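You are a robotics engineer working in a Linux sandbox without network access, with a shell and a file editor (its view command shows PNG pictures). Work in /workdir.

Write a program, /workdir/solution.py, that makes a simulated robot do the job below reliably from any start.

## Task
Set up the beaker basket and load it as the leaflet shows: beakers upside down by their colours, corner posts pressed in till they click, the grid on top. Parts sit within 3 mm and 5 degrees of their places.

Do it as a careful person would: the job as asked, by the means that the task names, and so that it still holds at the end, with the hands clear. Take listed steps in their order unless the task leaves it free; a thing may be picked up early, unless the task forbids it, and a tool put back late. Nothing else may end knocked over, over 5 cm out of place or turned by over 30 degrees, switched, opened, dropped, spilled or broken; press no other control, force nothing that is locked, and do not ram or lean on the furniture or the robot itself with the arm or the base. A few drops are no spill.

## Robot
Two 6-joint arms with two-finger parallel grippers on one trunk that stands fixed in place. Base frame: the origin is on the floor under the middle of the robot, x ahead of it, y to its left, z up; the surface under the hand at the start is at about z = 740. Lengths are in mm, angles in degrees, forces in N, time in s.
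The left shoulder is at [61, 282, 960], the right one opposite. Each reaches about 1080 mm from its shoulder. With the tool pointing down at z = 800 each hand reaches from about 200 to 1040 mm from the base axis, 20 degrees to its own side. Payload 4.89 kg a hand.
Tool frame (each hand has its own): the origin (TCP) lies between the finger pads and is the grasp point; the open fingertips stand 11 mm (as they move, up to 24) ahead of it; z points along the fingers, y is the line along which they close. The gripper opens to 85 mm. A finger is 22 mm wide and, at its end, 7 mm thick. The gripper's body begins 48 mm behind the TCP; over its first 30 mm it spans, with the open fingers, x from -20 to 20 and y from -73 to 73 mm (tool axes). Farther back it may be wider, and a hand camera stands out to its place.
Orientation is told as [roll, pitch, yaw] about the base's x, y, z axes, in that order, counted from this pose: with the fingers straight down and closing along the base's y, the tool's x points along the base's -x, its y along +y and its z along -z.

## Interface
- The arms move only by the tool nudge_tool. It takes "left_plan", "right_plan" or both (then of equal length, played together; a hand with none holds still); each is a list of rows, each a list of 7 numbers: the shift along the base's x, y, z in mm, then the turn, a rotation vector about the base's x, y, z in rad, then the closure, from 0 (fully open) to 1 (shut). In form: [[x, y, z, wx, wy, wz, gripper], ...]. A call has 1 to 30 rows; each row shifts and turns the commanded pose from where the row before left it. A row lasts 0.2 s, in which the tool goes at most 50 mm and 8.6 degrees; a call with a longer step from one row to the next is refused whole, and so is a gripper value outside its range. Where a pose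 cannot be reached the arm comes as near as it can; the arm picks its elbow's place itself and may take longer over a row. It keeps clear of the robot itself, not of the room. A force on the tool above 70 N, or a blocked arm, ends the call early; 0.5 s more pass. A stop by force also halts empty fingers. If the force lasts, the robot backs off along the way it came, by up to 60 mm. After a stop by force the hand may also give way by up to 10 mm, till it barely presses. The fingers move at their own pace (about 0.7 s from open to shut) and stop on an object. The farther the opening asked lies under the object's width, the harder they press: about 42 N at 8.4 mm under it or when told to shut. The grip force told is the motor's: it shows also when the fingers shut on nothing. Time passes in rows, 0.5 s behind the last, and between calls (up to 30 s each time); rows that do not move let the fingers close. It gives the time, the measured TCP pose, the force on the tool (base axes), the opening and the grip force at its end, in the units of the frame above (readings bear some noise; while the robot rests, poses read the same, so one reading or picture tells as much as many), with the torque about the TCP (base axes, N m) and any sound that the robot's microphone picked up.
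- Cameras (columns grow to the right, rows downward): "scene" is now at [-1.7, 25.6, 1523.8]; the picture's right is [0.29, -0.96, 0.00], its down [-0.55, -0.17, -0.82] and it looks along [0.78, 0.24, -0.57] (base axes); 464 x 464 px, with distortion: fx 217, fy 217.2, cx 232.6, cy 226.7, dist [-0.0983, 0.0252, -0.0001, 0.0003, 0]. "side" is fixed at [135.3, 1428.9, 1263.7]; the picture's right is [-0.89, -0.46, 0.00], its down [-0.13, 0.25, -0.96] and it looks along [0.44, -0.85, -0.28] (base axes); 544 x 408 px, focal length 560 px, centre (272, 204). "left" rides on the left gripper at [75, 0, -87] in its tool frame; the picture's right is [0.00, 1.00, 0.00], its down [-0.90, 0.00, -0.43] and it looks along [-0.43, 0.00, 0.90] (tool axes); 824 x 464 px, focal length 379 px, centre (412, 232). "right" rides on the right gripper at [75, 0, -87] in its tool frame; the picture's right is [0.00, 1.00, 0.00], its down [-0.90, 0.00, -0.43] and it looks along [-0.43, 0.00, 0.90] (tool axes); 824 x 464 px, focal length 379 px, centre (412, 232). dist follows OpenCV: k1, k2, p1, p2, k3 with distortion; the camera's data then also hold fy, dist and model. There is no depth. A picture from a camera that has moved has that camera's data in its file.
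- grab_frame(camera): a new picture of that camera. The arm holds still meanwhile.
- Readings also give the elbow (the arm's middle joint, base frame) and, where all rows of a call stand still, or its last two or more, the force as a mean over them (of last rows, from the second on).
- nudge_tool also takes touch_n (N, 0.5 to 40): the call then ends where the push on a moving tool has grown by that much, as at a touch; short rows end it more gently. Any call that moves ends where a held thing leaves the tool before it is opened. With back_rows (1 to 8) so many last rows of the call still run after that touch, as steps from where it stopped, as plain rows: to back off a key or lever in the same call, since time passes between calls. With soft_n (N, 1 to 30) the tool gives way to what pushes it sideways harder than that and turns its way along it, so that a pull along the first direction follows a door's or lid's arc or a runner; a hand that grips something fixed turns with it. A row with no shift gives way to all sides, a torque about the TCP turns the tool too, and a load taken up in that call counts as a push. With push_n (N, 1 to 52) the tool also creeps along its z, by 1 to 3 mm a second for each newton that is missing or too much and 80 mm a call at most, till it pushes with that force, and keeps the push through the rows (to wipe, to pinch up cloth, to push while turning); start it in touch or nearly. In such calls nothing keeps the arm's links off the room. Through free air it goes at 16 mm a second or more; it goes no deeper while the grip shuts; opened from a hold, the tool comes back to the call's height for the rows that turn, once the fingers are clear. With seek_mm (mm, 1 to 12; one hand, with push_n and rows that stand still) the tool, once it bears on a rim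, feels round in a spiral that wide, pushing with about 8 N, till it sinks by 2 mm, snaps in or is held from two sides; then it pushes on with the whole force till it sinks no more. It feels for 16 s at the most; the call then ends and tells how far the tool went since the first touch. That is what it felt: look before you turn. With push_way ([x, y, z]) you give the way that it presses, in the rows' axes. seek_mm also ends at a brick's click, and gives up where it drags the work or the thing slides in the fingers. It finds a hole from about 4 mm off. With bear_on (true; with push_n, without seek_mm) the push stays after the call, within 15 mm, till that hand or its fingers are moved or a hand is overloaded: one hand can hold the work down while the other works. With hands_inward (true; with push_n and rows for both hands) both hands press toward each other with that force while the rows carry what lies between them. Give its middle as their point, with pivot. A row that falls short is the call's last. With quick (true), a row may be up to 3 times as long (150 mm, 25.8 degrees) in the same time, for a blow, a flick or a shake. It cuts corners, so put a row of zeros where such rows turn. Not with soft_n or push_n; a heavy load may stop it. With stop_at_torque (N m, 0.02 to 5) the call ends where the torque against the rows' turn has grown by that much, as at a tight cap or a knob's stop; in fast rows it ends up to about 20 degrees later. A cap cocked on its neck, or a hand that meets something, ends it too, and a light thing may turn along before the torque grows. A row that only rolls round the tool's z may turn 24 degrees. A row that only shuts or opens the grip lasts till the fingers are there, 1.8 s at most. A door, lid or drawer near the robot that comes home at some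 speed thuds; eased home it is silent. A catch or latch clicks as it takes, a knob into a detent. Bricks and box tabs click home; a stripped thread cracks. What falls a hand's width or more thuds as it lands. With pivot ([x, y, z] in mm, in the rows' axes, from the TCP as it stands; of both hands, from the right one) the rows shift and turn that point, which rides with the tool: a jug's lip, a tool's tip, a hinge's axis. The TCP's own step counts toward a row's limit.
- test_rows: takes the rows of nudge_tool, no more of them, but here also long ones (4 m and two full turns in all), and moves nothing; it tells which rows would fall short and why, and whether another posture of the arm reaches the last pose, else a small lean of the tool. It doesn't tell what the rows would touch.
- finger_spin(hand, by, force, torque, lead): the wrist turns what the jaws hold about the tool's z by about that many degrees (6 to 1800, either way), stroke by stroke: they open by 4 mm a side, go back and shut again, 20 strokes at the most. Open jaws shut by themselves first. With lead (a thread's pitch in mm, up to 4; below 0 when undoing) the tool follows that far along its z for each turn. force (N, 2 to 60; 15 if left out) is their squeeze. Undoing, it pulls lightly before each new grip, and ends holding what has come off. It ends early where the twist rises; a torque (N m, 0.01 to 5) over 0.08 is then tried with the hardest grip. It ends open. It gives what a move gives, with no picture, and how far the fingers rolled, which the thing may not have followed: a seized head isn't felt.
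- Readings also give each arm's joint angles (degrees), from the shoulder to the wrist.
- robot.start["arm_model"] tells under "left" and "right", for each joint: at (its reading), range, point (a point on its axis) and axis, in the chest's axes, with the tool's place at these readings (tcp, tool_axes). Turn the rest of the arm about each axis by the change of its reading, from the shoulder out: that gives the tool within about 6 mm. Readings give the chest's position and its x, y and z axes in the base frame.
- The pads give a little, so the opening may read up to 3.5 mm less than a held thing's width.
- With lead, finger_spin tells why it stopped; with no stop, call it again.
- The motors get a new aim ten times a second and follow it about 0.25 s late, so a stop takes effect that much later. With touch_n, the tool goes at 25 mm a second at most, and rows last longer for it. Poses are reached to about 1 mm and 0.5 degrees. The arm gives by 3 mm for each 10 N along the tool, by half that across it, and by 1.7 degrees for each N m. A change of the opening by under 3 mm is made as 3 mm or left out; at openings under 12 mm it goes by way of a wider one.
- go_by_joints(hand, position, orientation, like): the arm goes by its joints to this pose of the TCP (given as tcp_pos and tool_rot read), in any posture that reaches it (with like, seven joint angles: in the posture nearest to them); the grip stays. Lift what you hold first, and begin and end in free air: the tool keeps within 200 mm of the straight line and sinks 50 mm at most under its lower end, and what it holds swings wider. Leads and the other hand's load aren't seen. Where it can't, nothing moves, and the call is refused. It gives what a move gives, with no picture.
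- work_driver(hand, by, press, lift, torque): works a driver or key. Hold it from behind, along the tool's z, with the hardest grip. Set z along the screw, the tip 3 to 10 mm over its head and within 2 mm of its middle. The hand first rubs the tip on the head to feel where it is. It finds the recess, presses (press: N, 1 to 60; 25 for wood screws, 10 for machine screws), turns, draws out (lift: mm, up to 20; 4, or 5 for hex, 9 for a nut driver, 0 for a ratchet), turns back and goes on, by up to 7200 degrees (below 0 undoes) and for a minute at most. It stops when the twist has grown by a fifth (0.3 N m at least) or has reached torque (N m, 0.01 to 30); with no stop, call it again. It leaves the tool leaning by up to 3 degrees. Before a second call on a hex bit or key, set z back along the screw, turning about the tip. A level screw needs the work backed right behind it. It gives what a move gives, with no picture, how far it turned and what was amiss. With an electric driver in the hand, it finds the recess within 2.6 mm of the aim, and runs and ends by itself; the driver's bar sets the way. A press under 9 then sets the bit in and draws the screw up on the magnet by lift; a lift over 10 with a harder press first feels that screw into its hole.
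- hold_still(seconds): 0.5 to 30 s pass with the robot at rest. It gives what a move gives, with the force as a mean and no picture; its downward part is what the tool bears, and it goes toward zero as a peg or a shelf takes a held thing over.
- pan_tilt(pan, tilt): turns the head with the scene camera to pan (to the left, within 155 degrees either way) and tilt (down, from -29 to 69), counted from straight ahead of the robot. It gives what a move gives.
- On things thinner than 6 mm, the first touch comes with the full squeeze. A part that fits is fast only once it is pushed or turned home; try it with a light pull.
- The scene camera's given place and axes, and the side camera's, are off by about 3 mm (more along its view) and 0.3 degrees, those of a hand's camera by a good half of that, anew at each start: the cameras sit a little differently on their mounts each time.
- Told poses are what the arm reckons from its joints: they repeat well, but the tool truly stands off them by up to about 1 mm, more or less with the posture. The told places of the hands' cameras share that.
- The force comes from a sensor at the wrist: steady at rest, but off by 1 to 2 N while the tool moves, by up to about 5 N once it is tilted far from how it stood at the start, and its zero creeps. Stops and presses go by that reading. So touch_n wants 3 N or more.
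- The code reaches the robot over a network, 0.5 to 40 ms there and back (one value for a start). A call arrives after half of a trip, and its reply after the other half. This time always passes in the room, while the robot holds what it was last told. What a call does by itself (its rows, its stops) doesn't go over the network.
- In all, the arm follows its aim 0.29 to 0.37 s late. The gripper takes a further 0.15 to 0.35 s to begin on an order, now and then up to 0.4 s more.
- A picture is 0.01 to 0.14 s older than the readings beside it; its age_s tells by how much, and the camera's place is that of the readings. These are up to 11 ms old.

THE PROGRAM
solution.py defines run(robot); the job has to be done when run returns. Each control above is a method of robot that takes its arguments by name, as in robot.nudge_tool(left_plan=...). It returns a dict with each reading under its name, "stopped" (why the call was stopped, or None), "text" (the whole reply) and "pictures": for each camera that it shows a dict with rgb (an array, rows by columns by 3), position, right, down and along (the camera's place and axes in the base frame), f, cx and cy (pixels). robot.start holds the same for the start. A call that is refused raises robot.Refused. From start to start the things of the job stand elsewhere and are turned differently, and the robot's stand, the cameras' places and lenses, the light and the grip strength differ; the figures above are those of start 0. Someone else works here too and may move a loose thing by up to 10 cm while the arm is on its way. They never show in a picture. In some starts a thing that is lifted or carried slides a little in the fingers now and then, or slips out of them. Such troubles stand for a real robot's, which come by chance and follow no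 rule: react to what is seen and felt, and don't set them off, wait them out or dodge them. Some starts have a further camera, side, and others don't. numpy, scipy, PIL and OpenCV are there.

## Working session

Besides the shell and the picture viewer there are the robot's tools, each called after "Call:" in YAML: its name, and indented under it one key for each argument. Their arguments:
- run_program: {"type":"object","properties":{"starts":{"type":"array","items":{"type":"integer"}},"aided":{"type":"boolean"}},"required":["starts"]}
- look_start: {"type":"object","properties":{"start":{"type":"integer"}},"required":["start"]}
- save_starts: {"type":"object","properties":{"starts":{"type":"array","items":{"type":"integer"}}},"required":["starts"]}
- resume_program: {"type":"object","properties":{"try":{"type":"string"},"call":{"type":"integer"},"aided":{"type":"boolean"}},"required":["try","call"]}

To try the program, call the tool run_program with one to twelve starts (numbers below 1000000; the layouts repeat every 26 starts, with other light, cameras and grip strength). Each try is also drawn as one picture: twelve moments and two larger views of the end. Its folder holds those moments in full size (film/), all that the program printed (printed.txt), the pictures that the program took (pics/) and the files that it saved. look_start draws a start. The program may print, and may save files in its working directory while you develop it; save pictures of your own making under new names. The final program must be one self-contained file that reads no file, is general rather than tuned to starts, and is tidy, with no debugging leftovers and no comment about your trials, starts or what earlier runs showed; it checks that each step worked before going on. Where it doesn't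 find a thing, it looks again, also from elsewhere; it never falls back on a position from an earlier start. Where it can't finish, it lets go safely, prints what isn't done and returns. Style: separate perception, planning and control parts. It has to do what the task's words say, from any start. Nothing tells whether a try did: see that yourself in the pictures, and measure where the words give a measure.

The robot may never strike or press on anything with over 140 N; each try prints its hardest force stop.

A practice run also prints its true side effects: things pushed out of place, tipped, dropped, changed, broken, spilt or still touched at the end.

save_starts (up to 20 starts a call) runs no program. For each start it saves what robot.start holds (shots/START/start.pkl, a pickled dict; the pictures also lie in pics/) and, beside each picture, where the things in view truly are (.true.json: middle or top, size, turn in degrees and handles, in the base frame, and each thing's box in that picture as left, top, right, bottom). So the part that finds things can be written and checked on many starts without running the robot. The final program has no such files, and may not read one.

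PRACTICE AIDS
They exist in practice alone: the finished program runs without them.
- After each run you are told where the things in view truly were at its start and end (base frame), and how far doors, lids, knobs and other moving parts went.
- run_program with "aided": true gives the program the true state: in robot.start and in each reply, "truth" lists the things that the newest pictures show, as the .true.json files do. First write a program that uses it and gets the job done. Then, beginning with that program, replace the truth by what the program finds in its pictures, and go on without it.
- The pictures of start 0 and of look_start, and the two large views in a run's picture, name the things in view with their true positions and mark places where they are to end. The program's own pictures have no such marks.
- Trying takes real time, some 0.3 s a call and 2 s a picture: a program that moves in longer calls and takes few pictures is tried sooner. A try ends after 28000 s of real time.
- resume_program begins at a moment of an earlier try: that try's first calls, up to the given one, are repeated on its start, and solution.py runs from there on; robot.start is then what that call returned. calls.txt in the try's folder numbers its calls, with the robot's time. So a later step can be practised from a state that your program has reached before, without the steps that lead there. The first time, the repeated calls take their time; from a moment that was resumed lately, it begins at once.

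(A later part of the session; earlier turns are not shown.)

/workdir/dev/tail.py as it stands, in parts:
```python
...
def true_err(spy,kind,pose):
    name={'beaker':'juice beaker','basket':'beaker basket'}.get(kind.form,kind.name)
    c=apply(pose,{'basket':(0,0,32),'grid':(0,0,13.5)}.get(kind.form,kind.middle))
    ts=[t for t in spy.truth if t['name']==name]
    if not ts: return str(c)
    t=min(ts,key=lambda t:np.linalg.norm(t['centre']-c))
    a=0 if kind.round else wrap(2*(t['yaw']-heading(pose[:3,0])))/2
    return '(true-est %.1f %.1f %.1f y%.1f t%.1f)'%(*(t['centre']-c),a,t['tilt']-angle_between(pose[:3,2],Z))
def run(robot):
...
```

Call:
run_program:
  starts: [52,61]
  aided: true

```text
start 52: the program ran to its end; ended at 2221 s after 977 calls; force stops 0; side effects: none; picture: runs/011_start52/film.png
truly, at the start (base frame, mm): beaker basket middle [795.0, 260.0, 772.0], turned -90.0 degrees; long divider middle [690.0, 557.0, 776.0], turned -91.0 degrees; short divider middle [630.0, 559.0, 776.0], turned -91.0 degrees; short divider middle [626.0, -65.0, 776.0], turned -83.0 degrees; juice beaker middle [883.0, -57.0, 790.0], turned -69.0 degrees; juice beaker middle [774.0, 45.0, 790.0], turned -83.0 degrees; juice beaker middle [794.0, -184.0, 790.0], turned 31.0 degrees; juice beaker middle [909.0, -145.0, 790.0], turned -103.0 degrees; juice beaker middle [785.0, -47.0, 790.0], turned -83.0 degrees; juice beaker middle [889.0, 65.0, 790.0], turned -6.0 degrees; hold-down grid middle [831.0, 554.0, 770.0], turned -91.0 degrees; corner post middle [634.0, 71.0, 757.0], turned 19.0 degrees; corner post middle [728.0, -15.0, 757.0], turned -51.0 degrees; corner post middle [655.0, -39.0, 757.0], turned -2.0 degrees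; corner post middle [667.0, -177.0, 757.0], turned 12.0 degrees; beaker basket beaker board middle [760.0, -50.0, 752.0], turned -83.0 degrees
truly, at the end (base frame, mm): beaker basket middle [802.0, 257.0, 772.0], turned -88.0 degrees; long divider middle [801.0, 257.0, 776.0], turned 92.0 degrees; short divider middle [800.0, 294.0, 776.0], turned -178.0 degrees; short divider middle [802.0, 218.0, 776.0], turned 2.0 degrees; juice beaker middle [838.0, 334.0, 790.0], turned -14.0 degrees; juice beaker middle [840.0, 259.0, 790.0], turned -52.0 degrees; juice beaker middle [766.0, 340.0, 814.0], turned 141.0 degrees; juice beaker middle [768.0, 181.0, 790.0], turned -62.0 degrees; juice beaker middle [764.0, 258.0, 790.0], turned -168.0 degrees; juice beaker middle [843.0, 183.0, 790.0], turned -26.0 degrees; hold-down grid middle [831.0, 554.0, 770.0], turned -91.0 degrees; corner post middle [713.0, 377.0, 822.0], turned -131.0 degrees; corner post middle [883.0, 383.0, 822.0], turned -35.0 degrees; corner post middle [655.0, -39.0, 757.0], turned -2.0 degrees; corner post middle [667.0, -177.0, 757.0], turned 12.0 degrees; beaker basket grid board middle [765.0, 555.0, 752.0], turned -91.0 degrees
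                                                                                                                                                                                                                                                                                                                                                                                                                                                                                                                                                                                                                                                                                                                                                                                                                                                                                                                                                                                                                                                                                                                                                                                                                                                                                                                                                                                                                                                                                                                                                                                                                                                                                                                                                                                                                                                                                                                                                                                                                                                                                                                                                                                                                                                                                                                                                                                                                                                                                                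                                                                                            cpu 511

start 61: the program ran to its end; ended at 1760 s after 752 calls; force stops 0; side effects: none; picture: runs/011_start61/film.png
truly, at the start (base frame, mm): beaker basket middle [771.0, 172.0, 772.0], turned -87.0 degrees; long divider middle [695.0, 478.0, 776.0], turned -85.0 degrees; short divider middle [635.0, 473.0, 776.0], turned -85.0 degrees; short divider middle [636.0, -161.0, 776.0], turned -85.0 degrees; juice beaker middle [887.0, -141.0, 790.0], turned -85.0 degrees; juice beaker middle [778.0, -35.0, 790.0], turned -26.0 degrees; juice beaker middle [775.0, -271.0, 790.0], turned 58.0 degrees; juice beaker middle [894.0, -233.0, 790.0], turned -85.0 degrees; juice beaker middle [795.0, -148.0, 790.0], turned -85.0 degrees; juice beaker middle [872.0, -21.0, 790.0], turned 113.0 degrees; hold-down grid middle [835.0, 491.0, 770.0], turned -85.0 degrees; corner post middle [681.0, 11.0, 749.0], turned -46.0 degrees; corner post middle [667.0, -110.0, 757.0], turned -19.0 degrees; corner post middle [723.0, -148.0, 757.0], turned 63.0 degrees; corner post middle [622.0, -266.0, 757.0], turned 97.0 degrees; beaker basket beaker board middle [770.0, -150.0, 752.0], turned -85.0 degrees
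truly, at the end (base frame, mm): beaker basket middle [770.0, 170.0, 772.0], turned -88.0 degrees; long divider middle [771.0, 169.0, 776.0], turned 92.0 degrees; short divider middle [770.0, 208.0, 776.0], turned -178.0 degrees; short divider middle [773.0, 131.0, 776.0], turned 2.0 degrees; juice beaker middle [811.0, 96.0, 790.0], turned -31.0 degrees; juice beaker middle [808.0, 170.0, 790.0], turned 60.0 degrees; juice beaker middle [730.0, 243.0, 790.0], turned 108.0 degrees; juice beaker middle [744.0, 86.0, 790.0], turned -33.0 degrees; juice beaker middle [733.0, 169.0, 790.0], turned -53.0 degrees; juice beaker middle [807.0, 249.0, 790.0], turned -78.0 degrees; hold-down grid middle [835.0, 491.0, 770.0], turned -85.0 degrees; corner post middle [691.0, 43.0, 822.0], turned -16.0 degrees; corner post middle [850.0, 296.0, 822.0], turned 82.0 degrees; corner post middle [680.0, 289.0, 822.0], turned 47.0 degrees; corner post middle [860.0, 50.0, 822.0], turned 14.0 degrees; beaker basket grid board middle [770.0, 485.0, 752.0], turned -85.0 degrees
                                                                                                                                                                                                                                                                                                                                                                                                                                                                                                                                                                                                                                                                                                                                                                                                                                                                                                                                                                                                                                                                                                                                                                                                                                                                                                                                                                          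                                                                                                                                                                                                                                                                                                                                                                                                                                                                                                                                                                                                                                                                                                                                                                                                                                                                                                                                                                                                                                                                                                                                                                                                                  cpu 357
```

```bash
cd /workdir && cut -c1-170 runs/011_start52/printed.txt | sed 's/true-est //; s/; the commanded pose.*//' | head -120
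```

```text
41 take_stock ba1.26 le0.82 be1.55 gr1.02 lo1.16 ho1.12 re1.05 re1.00 re0.98 re0.91 bl1.02 bl1.00 sh1.08 sh1.04 co1.07 co1.04 co0.99 co0.86
46 locate left True long divider q1.29 (-0.2 -0.2 -0.0 y0.5 t-0.0)
49 is_still_there True d0.7 long divider q1.37 (-0.1 0.5 -0.0 y0.5 t-0.0)
58 track_basket 2 basket q1.16 (-0.1 0.8 0.0 y0.1 t-0.0)
58 measure_hold 2 long divider slid 0.0 0.0 q1.16 (0.6 -0.0 0.4 y-0.3 t-0.2)
60 lower True left [-0.   0.4  0.2] lean 0 (-0.3 -0.5 -0.2 y0.2 t-0.3)
64 track_basket 2 basket q1.02 (-0.4 0.7 0.0 y0.1 t-0.0)
64 misplaced False d1.4 a0.3 long divider q1.33 (-0.5 1.0 -0.4 y0.3 t-0.2)
71 track_basket 3 basket q1.08 (0.0 0.5 0.0 y0.1 t-0.0)
71 misplaced False d0.5 a0.5 long divider q1.20 (-0.4 -0.4 0.2 y0.3 t-0.5)
75 locate left True short divider q1.19 (-0.1 0.5 -0.0 y0.3 t-0.0)
78 is_still_there True d0.4 short divider q1.37 (-0.2 0.1 -0.0 y0.3 t-0.0)
86 track_basket 2 basket q0.92 (-0.2 0.5 0.0 y0.1 t-0.0)
86 measure_hold 2 short divider slid 0.0 0.0 q0.92 (-0.2 -0.5 -0.3 y0.2 t-0.4)
88 lower True left [ 0.2 -0.1 -0.2] lean 0 (-0.4 -0.4 0.3 y0.2 t-0.1)
92 track_basket 2 basket q1.06 (-0.2 0.4 0.0 y0.1 t-0.0)
92 misplaced True d3.5 a7.9 short divider q0.48 (0.6 -4.0 -0.2 y0.3 t-7.9)
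99 track_basket 3 basket q1.06 (-0.0 0.5 0.0 y0.1 t-0.0)
99 misplaced False d0.6 a0.4 short divider q0.81 (0.5 -0.5 -0.4 y0.2 t-0.4)
103 locate left True short divider q1.27 (-0.0 -0.1 -0.0 y0.5 t-0.0)
106 is_still_there True d0.8 short divider q1.39 (-0.2 0.7 -0.0 y0.5 t-0.0)
114 track_basket 2 basket q0.80 (-0.1 0.4 0.0 y0.1 t-0.0)
114 measure_hold 2 short divider slid 3.0 3.9 q0.86 (0.5 -0.1 0.2 y-0.2 t0.1)
116 lower True left [ 0.8 -0.   0.2] lean 4 (0.1 -0.6 -0.2 y0.1 t-0.0)
120 track_basket 2 basket q0.99 (0.0 0.2 0.0 y0.1 t-0.0)
120 misplaced False d0.8 a0.9 short divider q0.69 (0.2 -0.9 -0.2 y0.2 t-0.9)
127 track_basket 3 basket q1.03 (-0.1 0.5 0.0 y0.1 t-0.0)
127 misplaced False d0.8 a0.4 long divider q1.17 (-0.3 -0.4 -0.7 y0.3 t-0.4)
127 misplaced False d0.9 a0.4 short divider q0.76 (0.5 -0.5 -0.7 y0.2 t-0.4)
127 misplaced False d0.9 a0.2 short divider q0.76 (0.2 -0.5 -0.7 y0.2 t-0.2)
131 locate left True blue beaker q1.02 (0.0 -0.6 -0.5 y0.0 t-0.0)
134 is_still_there True d0.1 blue beaker q1.05 (-0.1 -0.6 -0.5 y0.0 t-0.0)
142 track_basket 2 basket q1.16 (-0.2 0.5 0.0 y0.1 t-0.0)
142 measure_hold 2 blue beaker slid 2.4 0.6 q1.03 (-0.1 -0.0 1.5 y0.0 t-0.7)
144 lower True left [ 0.5  0.4 -1.2] lean 0 (-0.5 0.1 1.7 y0.0 t-0.2)
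148 track_basket 2 basket q1.16 (0.0 0.5 0.0 y0.1 t-0.0)
148 misplaced False d0.7 a0.5 blue beaker q0.77 (-0.6 0.1 -0.4 y0.0 t-0.5)
153 locate left True blue beaker q0.98 (-0.2 0.1 -0.5 y0.0 t-0.0)
156 is_still_there True d0.2 blue beaker q1.05 (0.1 0.1 -0.5 y0.0 t-0.0)
164 track_basket 2 basket q1.09 (-0.2 0.3 0.0 y0.1 t-0.0)
164 measure_hold 2 blue beaker slid 2.3 0.7 q1.05 (-0.4 -0.1 1.6 y0.0 t-0.6)
166 lower True left [-0.4  0.1 -1.1] lean 1 (0.2 0.3 1.6 y0.0 t0.9)
170 track_basket 2 basket q1.09 (-0.2 0.3 0.0 y0.1 t-0.0)
170 misplaced False d0.4 a0.6 blue beaker q0.65 (0.0 -0.0 -0.4 y0.0 t-0.6)
175 locate right True red beaker q0.97 (-0.1 0.0 -0.5 y0.0 t-0.0)
178 is_still_there True d0.2 red beaker q1.01 (-0.3 -0.0 -0.5 y0.0 t-0.0)
186 track_basket 2 basket q1.10 (-0.2 0.5 0.0 y0.0 t-0.0)
186 measure_hold 2 red beaker slid 0.0 0.0 q1.10 (-0.4 0.5 -0.5 y0.0 t0.8)
188 lower True right [0.1 0.5 0.6] lean 12 (-0.2 0.1 -0.1 y0.0 t-0.2)
192 track_basket 2 basket q1.21 (-0.2 0.6 0.0 y0.0 t-0.0)
192 misplaced False d0.2 a0.4 red beaker q0.81 (-0.3 0.6 -0.4 y0.0 t-0.4)
197 locate left True red beaker q0.96 (0.4 -0.5 -0.5 y0.0 t-0.0)
200 is_still_there True d0.1 red beaker q0.96 (0.5 -0.5 -0.5 y0.0 t-0.0)
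208 track_basket 2 basket q1.09 (-0.1 0.1 0.0 y0.0 t-0.0)
208 measure_hold 2 red beaker slid 1.8 1.1 q1.05 (-0.5 0.4 1.2 y0.0 t-1.2)
210 lower True left [ 0.4 -0.6 -0.6] lean 13 (-0.4 0.6 1.1 y0.0 t0.7)
214 track_basket 2 basket q1.05 (-0.1 0.2 0.0 y0.1 t-0.0)
214 misplaced False d0.2 a1.6 red beaker q0.50 (-0.1 0.2 -0.6 y0.0 t-1.6)
219 locate left True red beaker q1.01 (-0.2 -0.6 -0.5 y0.0 t-0.0)
222 is_still_there True d0.1 red beaker q0.99 (-0.2 -0.6 -0.5 y0.0 t-0.0)
230 track_basket 2 basket q1.01 (0.0 0.1 0.0 y0.1 t-0.0)
230 measure_hold 2 red beaker slid 10.2 1.7 q0.33 (-0.8 -0.5 0.6 y0.0 t-0.9)
232 lower True left [ 0.4  0.  -0.1] lean 26 (-0.4 -0.8 0.6 y0.0 t0.7)
236 track_basket 2 basket q1.03 (0.0 0.3 0.0 y0.1 t-0.0)
236 misplaced False d1.5 a2.0 red beaker q0.77 (0.6 0.1 -1.5 y0.0 t-2.0)
241 locate left True red beaker q1.04 (0.0 0.2 -0.5 y0.0 t-0.0)
244 is_still_there True d0.2 red beaker q1.01 (-0.0 -0.0 -0.4 y0.0 t-0.0)
252 track_basket 2 basket q1.03 (-0.0 1.0 0.0 y0.0 t-0.0)
252 measure_hold 2 red beaker slid 1.2 1.1 q1.05 (-0.5 -0.4 0.4 y0.0 t-1.2)
254 lower True left [ 0.3 -0.1 -0.5] lean 25 (-0.3 0.4 1.1 y0.0 t0.6)
258 track_basket 2 basket q1.08 (0.1 0.8 0.0 y0.0 t-0.0)
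258 misplaced False d1.3 a2.0 red beaker q0.69 (0.5 0.6 -1.5 y0.0 t-2.0)
265 track_basket 3 basket q0.96 (-0.1 0.5 0.0 y0.1 t-0.0)
265 misplaced False d0.9 a0.4 red beaker q0.70 (-0.4 0.4 0.2 y0.0 t-0.4)
265 misplaced False d0.5 a0.6 red beaker q0.79 (-0.3 0.1 -0.5 y0.0 t-0.6)
265 misplaced False d0.5 a0.5 blue beaker q0.60 (0.3 0.3 -0.7 y0.0 t-0.5)
265 misplaced False d0.6 a0.3 blue beaker q0.63 (-0.4 0.2 -0.8 y0.0 t-0.3)
265 misplaced False d0.9 a0.5 red beaker q0.58 (-0.2 0.4 -0.9 y0.0 t-0.5)
265 misplaced False d0.9 a0.5 red beaker q0.71 (0.4 -0.1 -0.9 y0.0 t-0.5)
270 locate right True corner post q1.02 (0.2 0.0 0.0 y0.0 t-0.0)
273 is_still_there True d0.0 corner post q1.23 (0.2 0.0 0.0 y0.0 t-0.0)
281 track_basket 2 basket q1.25 (-0.5 0.6 0.0 y0.0 t-0.0)
281 measure_hold 2 corner post slid 0.0 0.0 q1.25 (0.0 0.2 -0.4 y0.0 t-0.3)
283 lower True right [-0.   0.4  1.4] lean 45 (0.4 0.1 -0.5 y0.0 t-0.3)
287 track_basket 2 basket q1.23 (-0.1 0.8 0.0 y0.1 t-0.0)
287 misplaced True d1.3 a6.3 corner post q1.01 (1.4 1.5 0.3 y0.0 t-6.3)
294 track_basket 3 basket q0.94 (-0.3 0.6 0.0 y0.1 t-0.0)
294 misplaced False d1.6 a3.3 corner post q1.12 (0.2 0.3 2.6 y0.0 t-3.3)
297 is_still_there True d0.5 corner post q0.85 (0.0 -0.0 1.0 y0.0 t-0.0)
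300 press 20 [711.4 383.1 866.8] F[-1.9, 0.2, 19.7] w8.0
   # 301 ['heard: snap']
301 press 35 [711.6 383.1 862.3] F[-5.6, 0.3, 32.5] w8.0
Trouble: the left hand fell short of its aim.
309 track_basket 3 basket q0.94 (0.3 0.5 0.0 y0.3 t-0.0)
309 misplaced False d0.6 a0.4 red beaker q0.67 (-0.5 0.4 -0.0 y0.0 t-0.4)
309 misplaced False d0.4 a0.5 red beaker q0.80 (-0.5 0.1 -0.2 y0.0 t-0.5)
309 misplaced False d0.5 a0.1 blue beaker q0.64 (-0.4 0.4 -0.7 y0.0 t-0.1)
309 misplaced False d1.1 a0.5 blue beaker q0.61 (0.2 -0.1 -1.6 y0.0 t-0.5)
309 misplaced False d0.9 a0.6 red beaker q0.62 (-0.1 0.5 -0.5 y0.0 t-0.6)
309 misplaced False d1.2 a0.5 red beaker q0.71 (0.6 -0.2 -1.4 y0.0 t-0.5)
309 misplaced False d2.1 a2.6 corner post q1.09 (-0.5 0.2 2.0 y0.0 t-2.6)
317 look_around [710.6 382.6 822. ] lacking []
321 locate left True corner post q0.88 (-0.5 -0.4 0.3 y0.0 t-0.0)
324 is_still_there True d0.8 corner post q1.00 (0.2 -0.1 0.3 y0.0 t-0.0)
332 track_basket 2 basket q1.22 (0.1 0.3 0.0 y0.3 t-0.0)
332 measure_hold 2 corner post slid 0.0 0.0 q1.17 (0.6 -0.3 -1.3 y0.0 t-0.1)
334 lower True left [-0.1  0.1  2.1] lean 45 (-0.3 -0.2 -1.1 y0.0 t-0.1)
338 track_basket 2 basket q1.21 (0.3 0.2 0.0 y0.2 t-0.0)
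338 misplaced True d2.4 a7.5 corner post q0.85 (2.0 -0.7 0.7 y0.0 t-7.5)
345 track_basket 3 basket q0.93 (0.2 0.4 0.0 y0.3 t-0.0)
345 misplaced True d1.0 a4.0 corner post q1.09 (-0.4 -1.0 1.3 y0.0 t-4.0)
349 locate left True corner post q0.95 (0.1 -1.2 1.6 y0.0 t-4.7)
352 is_still_there True d0.2 corner post q0.94 (0.3 -1.1 1.6 y0.0 t-4.7)
360 track_basket 2 basket q0.82 (0.7 0.2 0.0 y0.3 t-0.0)
360 measure_hold 2 corner post slid 2.1 4.7 q0.54 (0.2 0.1 -0.0 y0.0 t-0.5)
362 lower True left [-0.6 -0.4  1.5] lean 5 (0.5 -0.0 -0.5 y0.0 t-0.3)
366 track_basket 2 basket q0.82 (0.7 0.4 0.0 y0.3 t-0.0)
366 misplaced True d2.7 a5.6 corner post q1.06 (0.3 1.3 3.3 y0.0 t-5.6)
373 track_basket 3 basket q0.93 (0.3 0.5 0.0 y0.3 t-0.0)
373 misplaced True d2.6 a5.8 corner post q1.00 (2.0 1.2 0.6 y0.0 t-5.8)
```

```bash
cd /workdir && ls dev dev/src runs | head -100 && wc -l dev/src/* && cat dev/src/00_head.py dev/src/10_parts.py dev/src/20_arm.py
```

```text
dev:
base0.py
build.sh
collect.py
colstat.py
list.py
list.txt
map.py
mont.py
off.py
slides.py
src
t_det.py
t_det2.py
t_stock.py
tail.py
util.py

dev/src:
00_head.py
10_parts.py
20_arm.py
30_perception.py
33_world.py
35_find.py
40_planning.py
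50_control.py
60_job.py

runs:
002_start1
004_start0
005_start0
006_start0
006_start1
007_start28
007_start29
007_start33
007_start34
007_start35
007_start36
007_start37
007_start40
007_start42
007_start47
008_start0
009_start0
010_start52
010_start53
010_start54
010_start55
010_start56
010_start57
010_start58
010_start59
010_start60
010_start61
011_start52
011_start61
  100 dev/src/00_head.py
  236 dev/src/10_parts.py
  112 dev/src/20_arm.py
  323 dev/src/30_perception.py
  105 dev/src/33_world.py
  189 dev/src/35_find.py
  336 dev/src/40_planning.py
  108 dev/src/50_control.py
  431 dev/src/60_job.py
 1940 total
"""Sets up and loads the beaker basket: dividers, beakers, corner posts, hold-down grid.

Lengths are in mm. A pose is a 4 x 4 matrix in the robot's base frame; a "hold" is the pose
of a part in the frame of the tool that grips it.
"""
import copy
import itertools
from dataclasses import dataclass, replace
from functools import lru_cache

import cv2
import numpy as np
from scipy.optimize import least_squares
from scipy.spatial.transform import Rotation

# ======================================================================================
# Geometry
# ======================================================================================

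X, Y, Z = np.eye(3)


def unit(v):
    return np.asarray(v, float) / (np.linalg.norm(v) + 1e-12)


def turn(axis, degrees):
    """Rotation matrix about a unit axis."""
    x, y, z = axis
    k = np.array([[0, -z, y], [z, 0, -x], [-y, x, 0]])
    angle = np.radians(degrees)
    return np.eye(3) + np.sin(angle) * k + (1 - np.cos(angle)) * k @ k


def pose_of(position=(0, 0, 0), rotation=np.eye(3)):
    pose = np.eye(4)
    pose[:3, :3], pose[:3, 3] = rotation, position
    return pose


def inverse(pose):
    return pose_of(-pose[:3, :3].T @ pose[:3, 3], pose[:3, :3].T)


def apply(pose, points):
    return np.asarray(points, float) @ pose[:3, :3].T + pose[:3, 3]


def shifted(pose, shift):
    return pose_of(pose[:3, 3] + shift, pose[:3, :3])


def displaced(pose, step):
    """The pose after a step: a shift and a rotation vector, both in base axes."""
    return pose_of(pose[:3, 3] + step[:3], Rotation.from_rotvec(step[3:6]).as_matrix() @ pose[:3, :3])


def step_between(first, second):
    spin = Rotation.from_matrix(second[:3, :3] @ first[:3, :3].T).as_rotvec()
    return np.concatenate([second[:3, 3] - first[:3, 3], spin])


def distance(first, second):
    return float(np.linalg.norm(second[:3, 3] - first[:3, 3]))


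def turn_between(first, second):
    return float(np.degrees(np.linalg.norm(step_between(first, second)[3:])))


def angle_between(u, v):
    return float(np.degrees(np.arccos(np.clip(unit(u) @ unit(v), -1, 1))))


def swing(u, v):
    """The shortest rotation that takes the direction u to v."""
    return turn(unit(np.cross(u, v)), angle_between(u, v))


def heading(v):
    return float(np.degrees(np.arctan2(v[1], v[0])))


def wrap(degrees):
    return (degrees + 180.0) % 360.0 - 180.0


def ramp(value, zero, one):
    return np.clip((value - zero) / (one - zero), 0, 1)


def lattice(xs, ys, zs):
    return np.array(list(itertools.product(xs, ys, zs)), float)


def circle(radius, z, count=36, centre=(0, 0)):
    a = np.linspace(0, 2 * np.pi, count, endpoint=False)
    return np.stack([centre[0] + radius * np.cos(a), centre[1] + radius * np.sin(a), np.full(count, z)], 1)


# ======================================================================================
# The parts' shapes
# ======================================================================================

TABLE_Z = 740.0
BOARD_HEIGHT = 8.0
RIM, FLOOR = 64.0, 8.0                              # heights in the basket
SOCKETS = [(x, y) for x in (-123.0, 123.0) for y in (-85.0, 85.0)]
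CELLS = [(x, y) for x in (-76.0, 0.0, 76.0) for y in (-38.0, 38.0)]
CROSS_SLOTS = (-38.0, 38.0)
DIVIDER_HEIGHT = 56.0
BEAKER_HEIGHT = 85.0
POST_END, POST_FOOT, POST_SHOULDER = 34.0, -18.0, 17.0    # along the post, from its middle
LEAFLET_SLOPE = 62.0


def box(xs, ys, zs):
    """A solid given by its extents."""
    return "box", np.array([xs[0], ys[0], zs[0]], float), np.array([xs[1], ys[1], zs[1]], float)


def cone(zs, radii, centre=(0, 0)):
    """An upright solid of revolution given by the heights and radii of its two ends."""
    return "cone", np.array([*centre, zs[0], radii[0]], float), np.array([*centre, zs[1], radii[1]], float)


def solid_corners(solid):
    form, low, high = solid
    if form == "box":
        return lattice(*zip(low, high))
    return np.vstack([circle(end[3], end[2], centre=end[:2]) for end in (low, high)])


def solid_distance(solid, points):
    form, low, high = solid
    if form == "box":
        beyond = np.maximum(low - points, points - high)
    else:
        radius = np.interp(points[:, 2], (low[2], high[2]), (low[3], high[3]))
        beyond = np.stack([np.hypot(*(points[:, :2] - low[:2]).T) - radius,
                           np.maximum(low[2] - points[:, 2], points[:, 2] - high[2])], 1)
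    return np.linalg.norm(np.maximum(beyond, 0), axis=1) + np.minimum(beyond.max(1), 0)


def solid_entry(solid, origin, rays):
    """How far along each ray it enters the solid (a cone counts as a cylinder); infinity where it misses."""
    form, low, high = solid
    bounds = np.stack([low[:3] - origin, high[:3] - origin])[:, None] / (rays + 1e-9)
    near, far = bounds.min(0), bounds.max(0)
    if form == "cone":
        offset, flat = origin[:2] - low[:2], np.sum(rays[:, :2] ** 2, 1) + 1e-12
        closest = -rays[:, :2] @ offset / flat
        half = np.sqrt(np.maximum(closest ** 2 - (offset @ offset - max(low[3], high[3]) ** 2) / flat, 0))
        near[:, :2], far[:, :2] = (closest - half)[:, None], (closest + half)[:, None]
    near, far = near.max(1), far.min(1)
    return np.where((near < far) & (far > 0), near, np.inf)


def rod(start, end, radius):
    """Corners of a round bar."""
    ring = circle(radius, 0, 12) @ swing(Z, np.subtract(end, start)).T
    return np.vstack([ring + start, ring + end])


def border(half_x, half_y, z, spacing=20.0):
    """Points along a rectangle."""
    xs = np.linspace(-half_x, half_x, int(2 * half_x / spacing) + 1)
    ys = np.linspace(-half_y, half_y, int(2 * half_y / spacing) + 1)[1:-1]
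    return np.vstack([lattice(xs, (-half_y, half_y), (z,)), lattice((-half_x, half_x), ys, (z,))])


@dataclass(eq=False)
class Kind:
    """What is known beforehand about one sort of thing, in its own frame."""
    name: str
    form: str
    colour: str
    solids: list                 # what it occupies
    filled: np.ndarray           # points that show its colour ...
    empty: np.ndarray            # ... and points nearby that do not
    rests: list                  # ways to rest on a level top: (rotation, height of the origin, yaws)
    middle: tuple = (0, 0, 0)
    pieces: list = None          # convex pieces that make up its outline
    edges: tuple = None          # sharp edges of its top face: points and outward normals

    def __post_init__(self):
        self.pieces = self.pieces or [solid_corners(solid) for solid in self.solids]
        self.radius = float(np.linalg.norm(np.vstack(self.pieces) - self.middle, axis=1).max())
        self.round = self.form in ("beaker", "post")


def make_basket():
    solids = [box((-117, 117), (-79, 79), (0, FLOOR)),
              box((-117, 117), (74, 79), (0, RIM)), box((-117, 117), (-79, -74), (0, RIM)),
              box((112, 117), (-79, 79), (0, RIM)), box((-117, -112), (-79, 79), (0, RIM))]
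    tubes = [cone((0, RIM), (12, 12), socket) for socket in SOCKETS]
    pieces = [solid_corners(solid) for solid in tubes + [box((-117, 117), (-79, 79), (0, RIM))]]
    points, normals = [], []
    for sign, (inset, facing) in itertools.product((-1, 1), ((0, 1), (5, -1))):
        for line, normal in ((lattice(np.linspace(-105, 105, 43), (sign * (79 - inset),), (RIM,)), Y),
                             (lattice((sign * (117 - inset),), np.linspace(-67, 67, 28), (RIM,)), X)):
            points.append(line)
            normals.append(np.tile(normal * sign * facing, (len(line), 1)))
    for socket in SOCKETS:
        outward = circle(1, 0, 36)
        free = outward[outward[:, :2] @ np.sign(socket) > -0.9]
        points += [free * 12 + (*socket, RIM), outward * 7 + (*socket, RIM)]
        normals += [free, -outward]
    filled = [border(114, 76, z) for z in (10, RIM - 4)]
    filled += [circle(7, z, 5, socket) for socket in SOCKETS for z in (10, RIM - 4)]
    empty = np.vstack([border(125, 87, z) for z in (10, RIM - 4)])
    empty = empty[(np.abs(empty[:, 0]) < 100) | (np.abs(empty[:, 1]) < 62)]
    return Kind("basket", "basket", "grey", solids + tubes, np.vstack(filled), empty,
                [(np.eye(3), 0.0, range(0, 180, 4))], (0, 0, RIM - 15), pieces,
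                (np.vstack(points), np.vstack(normals)))


def make_divider(name, colour, length):
    half = length / 2
    along = np.linspace(5 - half, half - 5, 14)
    filled = lattice(along, (0,), (7, 38, 45, 52))
    empty = np.vstack([lattice(along, (0,), (-5, 62)), lattice(along, (-7, 7), (54,)),
                       lattice((-half - 9, -half - 4, half + 4, half + 9), (0,), (7, 22, 38, 52))])
    rests = [(np.eye(3), 0.0, range(0, 180, 3)), (turn(X, 90), 2.0, range(0, 360, 6))]
    return Kind(name, "divider", colour, [box((-half, half), (-2, 2), (0, DIVIDER_HEIGHT))], filled, empty,
                rests, (0, 0, DIVIDER_HEIGHT / 2))


def make_beaker(colour):
    solids = [cone((0, 57.5), (29, 24.7)), cone((57.5, BEAKER_HEIGHT - 0.5), (23.2, 21.2))]
    filled = np.vstack([circle(r, z, 10) for r, z in ((24, 6), (22, 30), (19, 55), (17, 79), (8, 79))])
    empty = np.vstack([circle(r, z, 12) for r, z in ((36, 6), (32, 55), (28, 79), (16, 95))])
    rests = [(np.eye(3), 0.0, (0,)), (turn(Y, 94.3), 29.0, range(0, 360, 20)),
             (turn(Y, 180), BEAKER_HEIGHT, (0,))]
    return Kind(colour + " beaker", "beaker", colour, solids, filled, empty, rests, (0, 0, BEAKER_HEIGHT / 2))


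def make_post():
    solids = [cone((-POST_END, -32.5), (3.4, 4.75)), cone((-32.5, POST_FOOT), (4.75, 4.75)),
              cone((POST_FOOT, POST_SHOULDER), (9, 9)),
              cone((POST_SHOULDER, 30), (3.75, 3.75)), cone((30, POST_END), (3.75, 1.3))]
    filled = np.vstack([circle(5, z, 4) for z in (-13, -4, 4, 13)]
                       + [lattice((0,), (0,), (-30, -26, -22, 22, 26, 30))])
    empty = np.vstack([circle(r, z, 8) for r, z in ((14, -10), (14, 10), (10, -28), (10, 28), (2, -41), (2, 41))])
    rests = [(turn(Y, 90), 9.0, range(0, 180, 12)), (np.eye(3), POST_END + 3, (0,))]
    return Kind("corner post", "post", "black", solids, filled, empty, rests)


def make_grid():
    across, along = (-89.5, -63.5, -13, 13, 63.5, 89.5), (-38.0, 0.0, 38.0)
    handle = box((-24, 24), (-6, 6), (5, 27))
    pieces = [rod((-112, y, 2.5), (112, y, 2.5), 2.5) for y in (-85, 85)]
    pieces += [rod((x, -74, 2.5), (x, 74, 2.5), 2.5) for x in (-123, 123)]
    pieces += [rod((x, -83, 2.5), (x, 83, 2.5), 1.9) for x in across]
    pieces += [rod((-121, y, 2.5), (121, y, 2.5), 1.9) for y in along]
    pieces += [solid_corners(solid) for solid in [handle] + [cone((0, 5), (10.5, 10.5), s) for s in SOCKETS]]
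    gaps_x, gaps_y = (-106, -76.5, -38, 38, 76.5, 106), (-62, -19, 19, 62)
    filled = np.vstack([lattice(across + (-123, 123), gaps_y, (3,)), lattice(gaps_x, along + (-85, 85), (3,))]
                       + [circle(8, 3, 4, socket) for socket in SOCKETS])
    empty = np.vstack([lattice(gaps_x, gaps_y, (3,)), border(140, 102, 3, 30)])
    return Kind("hold-down grid", "grid", "green", [box((-133, 133), (-95, 95), (0, 5)), handle], filled, empty,
                [(np.eye(3), 10.0, range(0, 180, 3))], (0, 0, 10), pieces)


def make_board(name, fittings):
    plate = box((-140, 140), (-165, 165), (0, BOARD_HEIGHT))
    return Kind(name, "board", "teal", [plate] + fittings, border(132, 157, BOARD_HEIGHT),
                border(150, 175, BOARD_HEIGHT), [(np.eye(3), 0.0, range(0, 180, 3))], (0, 0, BOARD_HEIGHT),
                [solid_corners(plate)])


def divider_clips(half_span, y):
    return [box((x - 6, x + 6), (y - 9, y + 9), (BOARD_HEIGHT, 24)) for x in (-half_span, half_span)]


def make_leaflet():
    """Its frame lies in the sheet: x to the reader's right, y up the sheet."""
    drawings = [(-151, 190), (-50, 195), (150, 195), (-151, 48), (-50, 55), (50, 70), (150, 66)]
    filled = np.vstack([lattice((u - 26, u - 9, u + 9, u + 26), (v - 11, v + 9), (0,)) for u, v in drawings]
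                       + [lattice((-194, -93, 7, 107), (257,), (0,)), lattice((-194, -93), (124,), (0,))])
    empty = np.vstack([lattice(np.linspace(-190, 190, 16), (150, 234), (0,)),
                       lattice(np.linspace(10, 190, 10), (20, 114), (0,))])
    return Kind("leaflet", "leaflet", "ink", [box((-212, 212), (-2, 299), (-150, 3))], filled, empty,
                [(turn(X, LEAFLET_SLOPE), 0.0, range(-135, -44, 3))], (0, 140, 0))


BASKET, POST, GRID, LEAFLET = make_basket(), make_post(), make_grid(), make_leaflet()
LONG_DIVIDER = make_divider("long divider", "yellow", 222.0)
SHORT_DIVIDER = make_divider("short divider", "white", 146.0)
BEAKERS = {colour: make_beaker(colour) for colour in ("red", "blue")}
POST_HOLDERS = [(x, -68.0) for x in (-105.0, -35.0, 35.0, 105.0)]
BARE_BOARD = make_board("board", [])
BEAKER_BOARD = make_board("beaker board", divider_clips(58, -135)
                          + [cone((BOARD_HEIGHT, 25), (10, 10), holder) for holder in POST_HOLDERS])
GRID_BOARD = make_board("grid board", divider_clips(58, -135) + divider_clips(81, -75)
                        + [box((x - 5, x + 5), (-25, 157), (BOARD_HEIGHT, 17)) for x in (-102, 102)])
PLAN_VIEW_MIDDLE, PLAN_VIEW_SCALE = np.array([150.7, 66.0, 0.0]), 0.336     # the leaflet's view from above


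@dataclass(eq=False)
class Thing:
    kind: Kind
    pose: np.ndarray
    quality: float = 0.0
    placed: bool = False

    @property
    def middle(self):
        return apply(self.pose, self.kind.middle)

    def distance_to(self, points):
        local = apply(inverse(self.pose), points)
        return np.min([solid_distance(solid, local) for solid in self.kind.solids], axis=0)


@lru_cache(maxsize=None)
def part_balls(kind):
    """Points spread over a part's edges, as balls without size."""
    groups = []
    for form, low, high in kind.solids:
        if form == "box":
            groups.append(lattice(*(np.linspace(a, b, 2 + int((b - a) / 14)) for a, b in zip(low, high))))
        else:
            groups += [circle(end[3], end[2], 12) for end in np.linspace(low, high, 3)]
    points = np.vstack(groups)
    return np.c_[points, np.zeros(len(points))]


def mismatch(kind, first, second):
    """How far apart two poses of a part are: mm at its middle, and degrees."""
    apart = float(np.linalg.norm(apply(first, kind.middle) - apply(second, kind.middle)))
    if kind.round:
        return apart, angle_between(first[:3, 2], second[:3, 2])
    return apart, min(turn_between(first, second @ pose_of(rotation=turn(Z, yaw))) for yaw in (0, 180))


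# ======================================================================================
# The robot's build
# ======================================================================================

SIDES = ("left", "right")
OTHER = {"left": "right", "right": "left"}
TOOL_DOWN = np.diag([-1.0, 1.0, -1.0])
MIRROR = np.array([1.0, -1.0, 1.0])
SHOULDER = np.array([60.0, 420.0, 960.0])           # of the left arm; the right one is its mirror image
UPPER_ARM, FOREARM, ARM_OFFSET, WRIST_LINK, WRIST_TO_TCP = 425.0, 392.2, 133.5, 100.0, 242.0
JOINT_LOW = np.array([-100.0, -40.0, 15.0, -25.0, 22.0, -168.0])
JOINT_HIGH = np.array([70.0, 108.0, 150.0, 250.0, 158.0, 168.0])
FULL_OPENING = 85.0


def tool_rotation(yaw, lean=0.0):
    """Fingers down, then leaned about their closing line so that they point toward the heading yaw."""
    return turn(Z, yaw) @ turn(Y, -lean) @ TOOL_DOWN


def mirrored(pose):
    return pose_of(pose[:3, 3] * MIRROR, pose[:3, :3] * np.outer(MIRROR, MIRROR))


def shoulder_of(side):
    return SHOULDER if side == "left" else SHOULDER * MIRROR


def arm_chain(side, joints):
    """The tool's pose and the points where the arm's links meet, for six joint angles."""
    q1, q2, q3, q4, q5, q6 = joints
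    plane = turn(Z, -q1)
    elbow = turn(Y, q2) @ Z * UPPER_ARM
    wrist = elbow + turn(Y, q2 + q3) @ Z * FOREARM
    link = turn(Y, q2 + q3 - q4)
    rotation = link @ turn(X, q5 - 90) @ turn(Z, q6) @ TOOL_DOWN
    aside = -Y * ARM_OFFSET
    centre = wrist + aside + link[:, 0] * WRIST_LINK
    points = np.array([aside, elbow + aside, elbow, wrist, wrist + aside, centre]) @ plane.T + SHOULDER
    tool = pose_of(plane @ (centre + rotation[:, 2] * WRIST_TO_TCP) + SHOULDER, plane @ rotation)
    return (tool, points) if side == "left" else (mirrored(tool), points * MIRROR)


def solve_joints(side, tool, leeway=0.0):
    """Joint angles for a tool pose with the elbow up and the wrist unflipped, or None."""
    if side == "right":
        tool = mirrored(tool)
    centre = tool[:3, 3] - tool[:3, 2] * WRIST_TO_TCP - SHOULDER
    span = np.hypot(centre[0], centre[1])
    if span < 2 * ARM_OFFSET:
        return None
    q1 = -heading(centre) - np.degrees(np.arcsin(ARM_OFFSET / span))
    back = turn(Z, q1)
    centre, rotation = back @ centre, back @ tool[:3, :3]
    pitch = np.degrees(np.arctan2(-rotation[0, 2], -rotation[2, 2]))
    q5 = 90 + np.degrees(np.arcsin(np.clip(rotation[1, 2], -1, 1)))
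    link = turn(Y, pitch)
    q6 = heading((link @ turn(X, q5 - 90)).T @ -rotation[:, 0])
    wrist = centre - link[:, 0] * WRIST_LINK
    bend = (wrist[0] ** 2 + wrist[2] ** 2 - UPPER_ARM ** 2 - FOREARM ** 2) / (2 * UPPER_ARM * FOREARM)
    if abs(bend) > 1:
        return None
    q3 = np.arccos(bend)
    q2 = np.arctan2(wrist[0], wrist[2]) - np.arctan2(FOREARM * np.sin(q3), UPPER_ARM + FOREARM * bend)
    q2, q3 = np.degrees([q2, q3])
    joints = np.array([q1, q2, q3, q2 + q3 - pitch, q5, q6])
    return joints if np.all(joints >= JOINT_LOW - leeway) and np.all(joints <= JOINT_HIGH + leeway) else None


def arm_balls(side, joints):
    """Balls (x, y, z, radius) that cover the arm from its shoulder to the wrist's last joint."""
    points = arm_chain(side, joints)[1]
    links = zip(points[:-1], points[1:], (68, 68, 52, 55, 55), (7, 3, 9, 4, 4))
    return np.vstack([np.c_[np.linspace(a, b, count), np.full(count, radius)] for a, b, radius, count in links])


def fingertip(opening):
    """How far the fingertips stand ahead of the TCP."""
    return float(np.interp(opening, [0, 18, 30, 45, 60, 73, 85], [24.3, 24.4, 23.7, 22.0, 19.0, 15.4, 11.0]))


def finger_pieces(opening):
    """Convex pieces (their corners, in the tool's frame) that cover both fingers."""
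    tip, half = fingertip(opening), opening / 2
    pad = np.vstack([lattice((-11, 11), (half, half + 7.5), (tip, tip - 38)),
                     lattice((-8, 8), (half + 14,), (tip - 6, tip - 38))])
    knuckle = np.vstack([lattice((-14, 14), (half, half + 18), (tip - 38,)),
                         lattice((-20, 20), (half - 1, half + 16), (tip - 44,)),
                         lattice((-20, 20), (6, 22), (-80,))])
    lever = np.vstack([lattice((-8, 8), (half, half + 33), (tip - 42,)), lattice((-8, 8), (8, 72), (-70,))])
    return [piece * flip for piece in (pad, knuckle, lever) for flip in (1, MIRROR)]


@lru_cache(maxsize=None)
def hand_balls(opening):
    """Balls (x, y, z, radius, in the tool's frame) that cover the fingers, the gripper and its camera."""
    tip, half = fingertip(opening), opening / 2
    across = (-9.5, -4.75, 0, 4.75, 9.5)
    finger = [(lattice(across, (half + 1.5, half + 6), tip - np.array([1.2, 6, 12, 19, 27, 36])), 1.6),
              (lattice((-4, 4), (half + 10,), tip - np.array([10, 17, 25, 33])), 4.0),
              (lattice((-10, 10), (half + 7,), (tip - 48,)), 9.5),
              (np.linspace((0, half + 23, tip - 49), (0, half * 0.25 + 54, -68), 4), 11.0),
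              (lattice((0,), (14,), (-66,)), 20.0),
              (lattice((0,), (25, 52), (-85,)), 22.0)]
    body = [(lattice((0,), (0,), (-125, -150, -175, -205)), 43.0),
            (lattice((-42,), (0,), (-98, -112)), 21.0),
            (lattice((84,), (0,), (-100,)), 21.0),
            (lattice((58,), (0,), (-116,)), 14.0)]
    groups = finger + [(points * MIRROR, radius) for points, radius in finger] + body
    return np.vstack([np.c_[points, np.full(len(points), radius)] for points, radius in groups])
```

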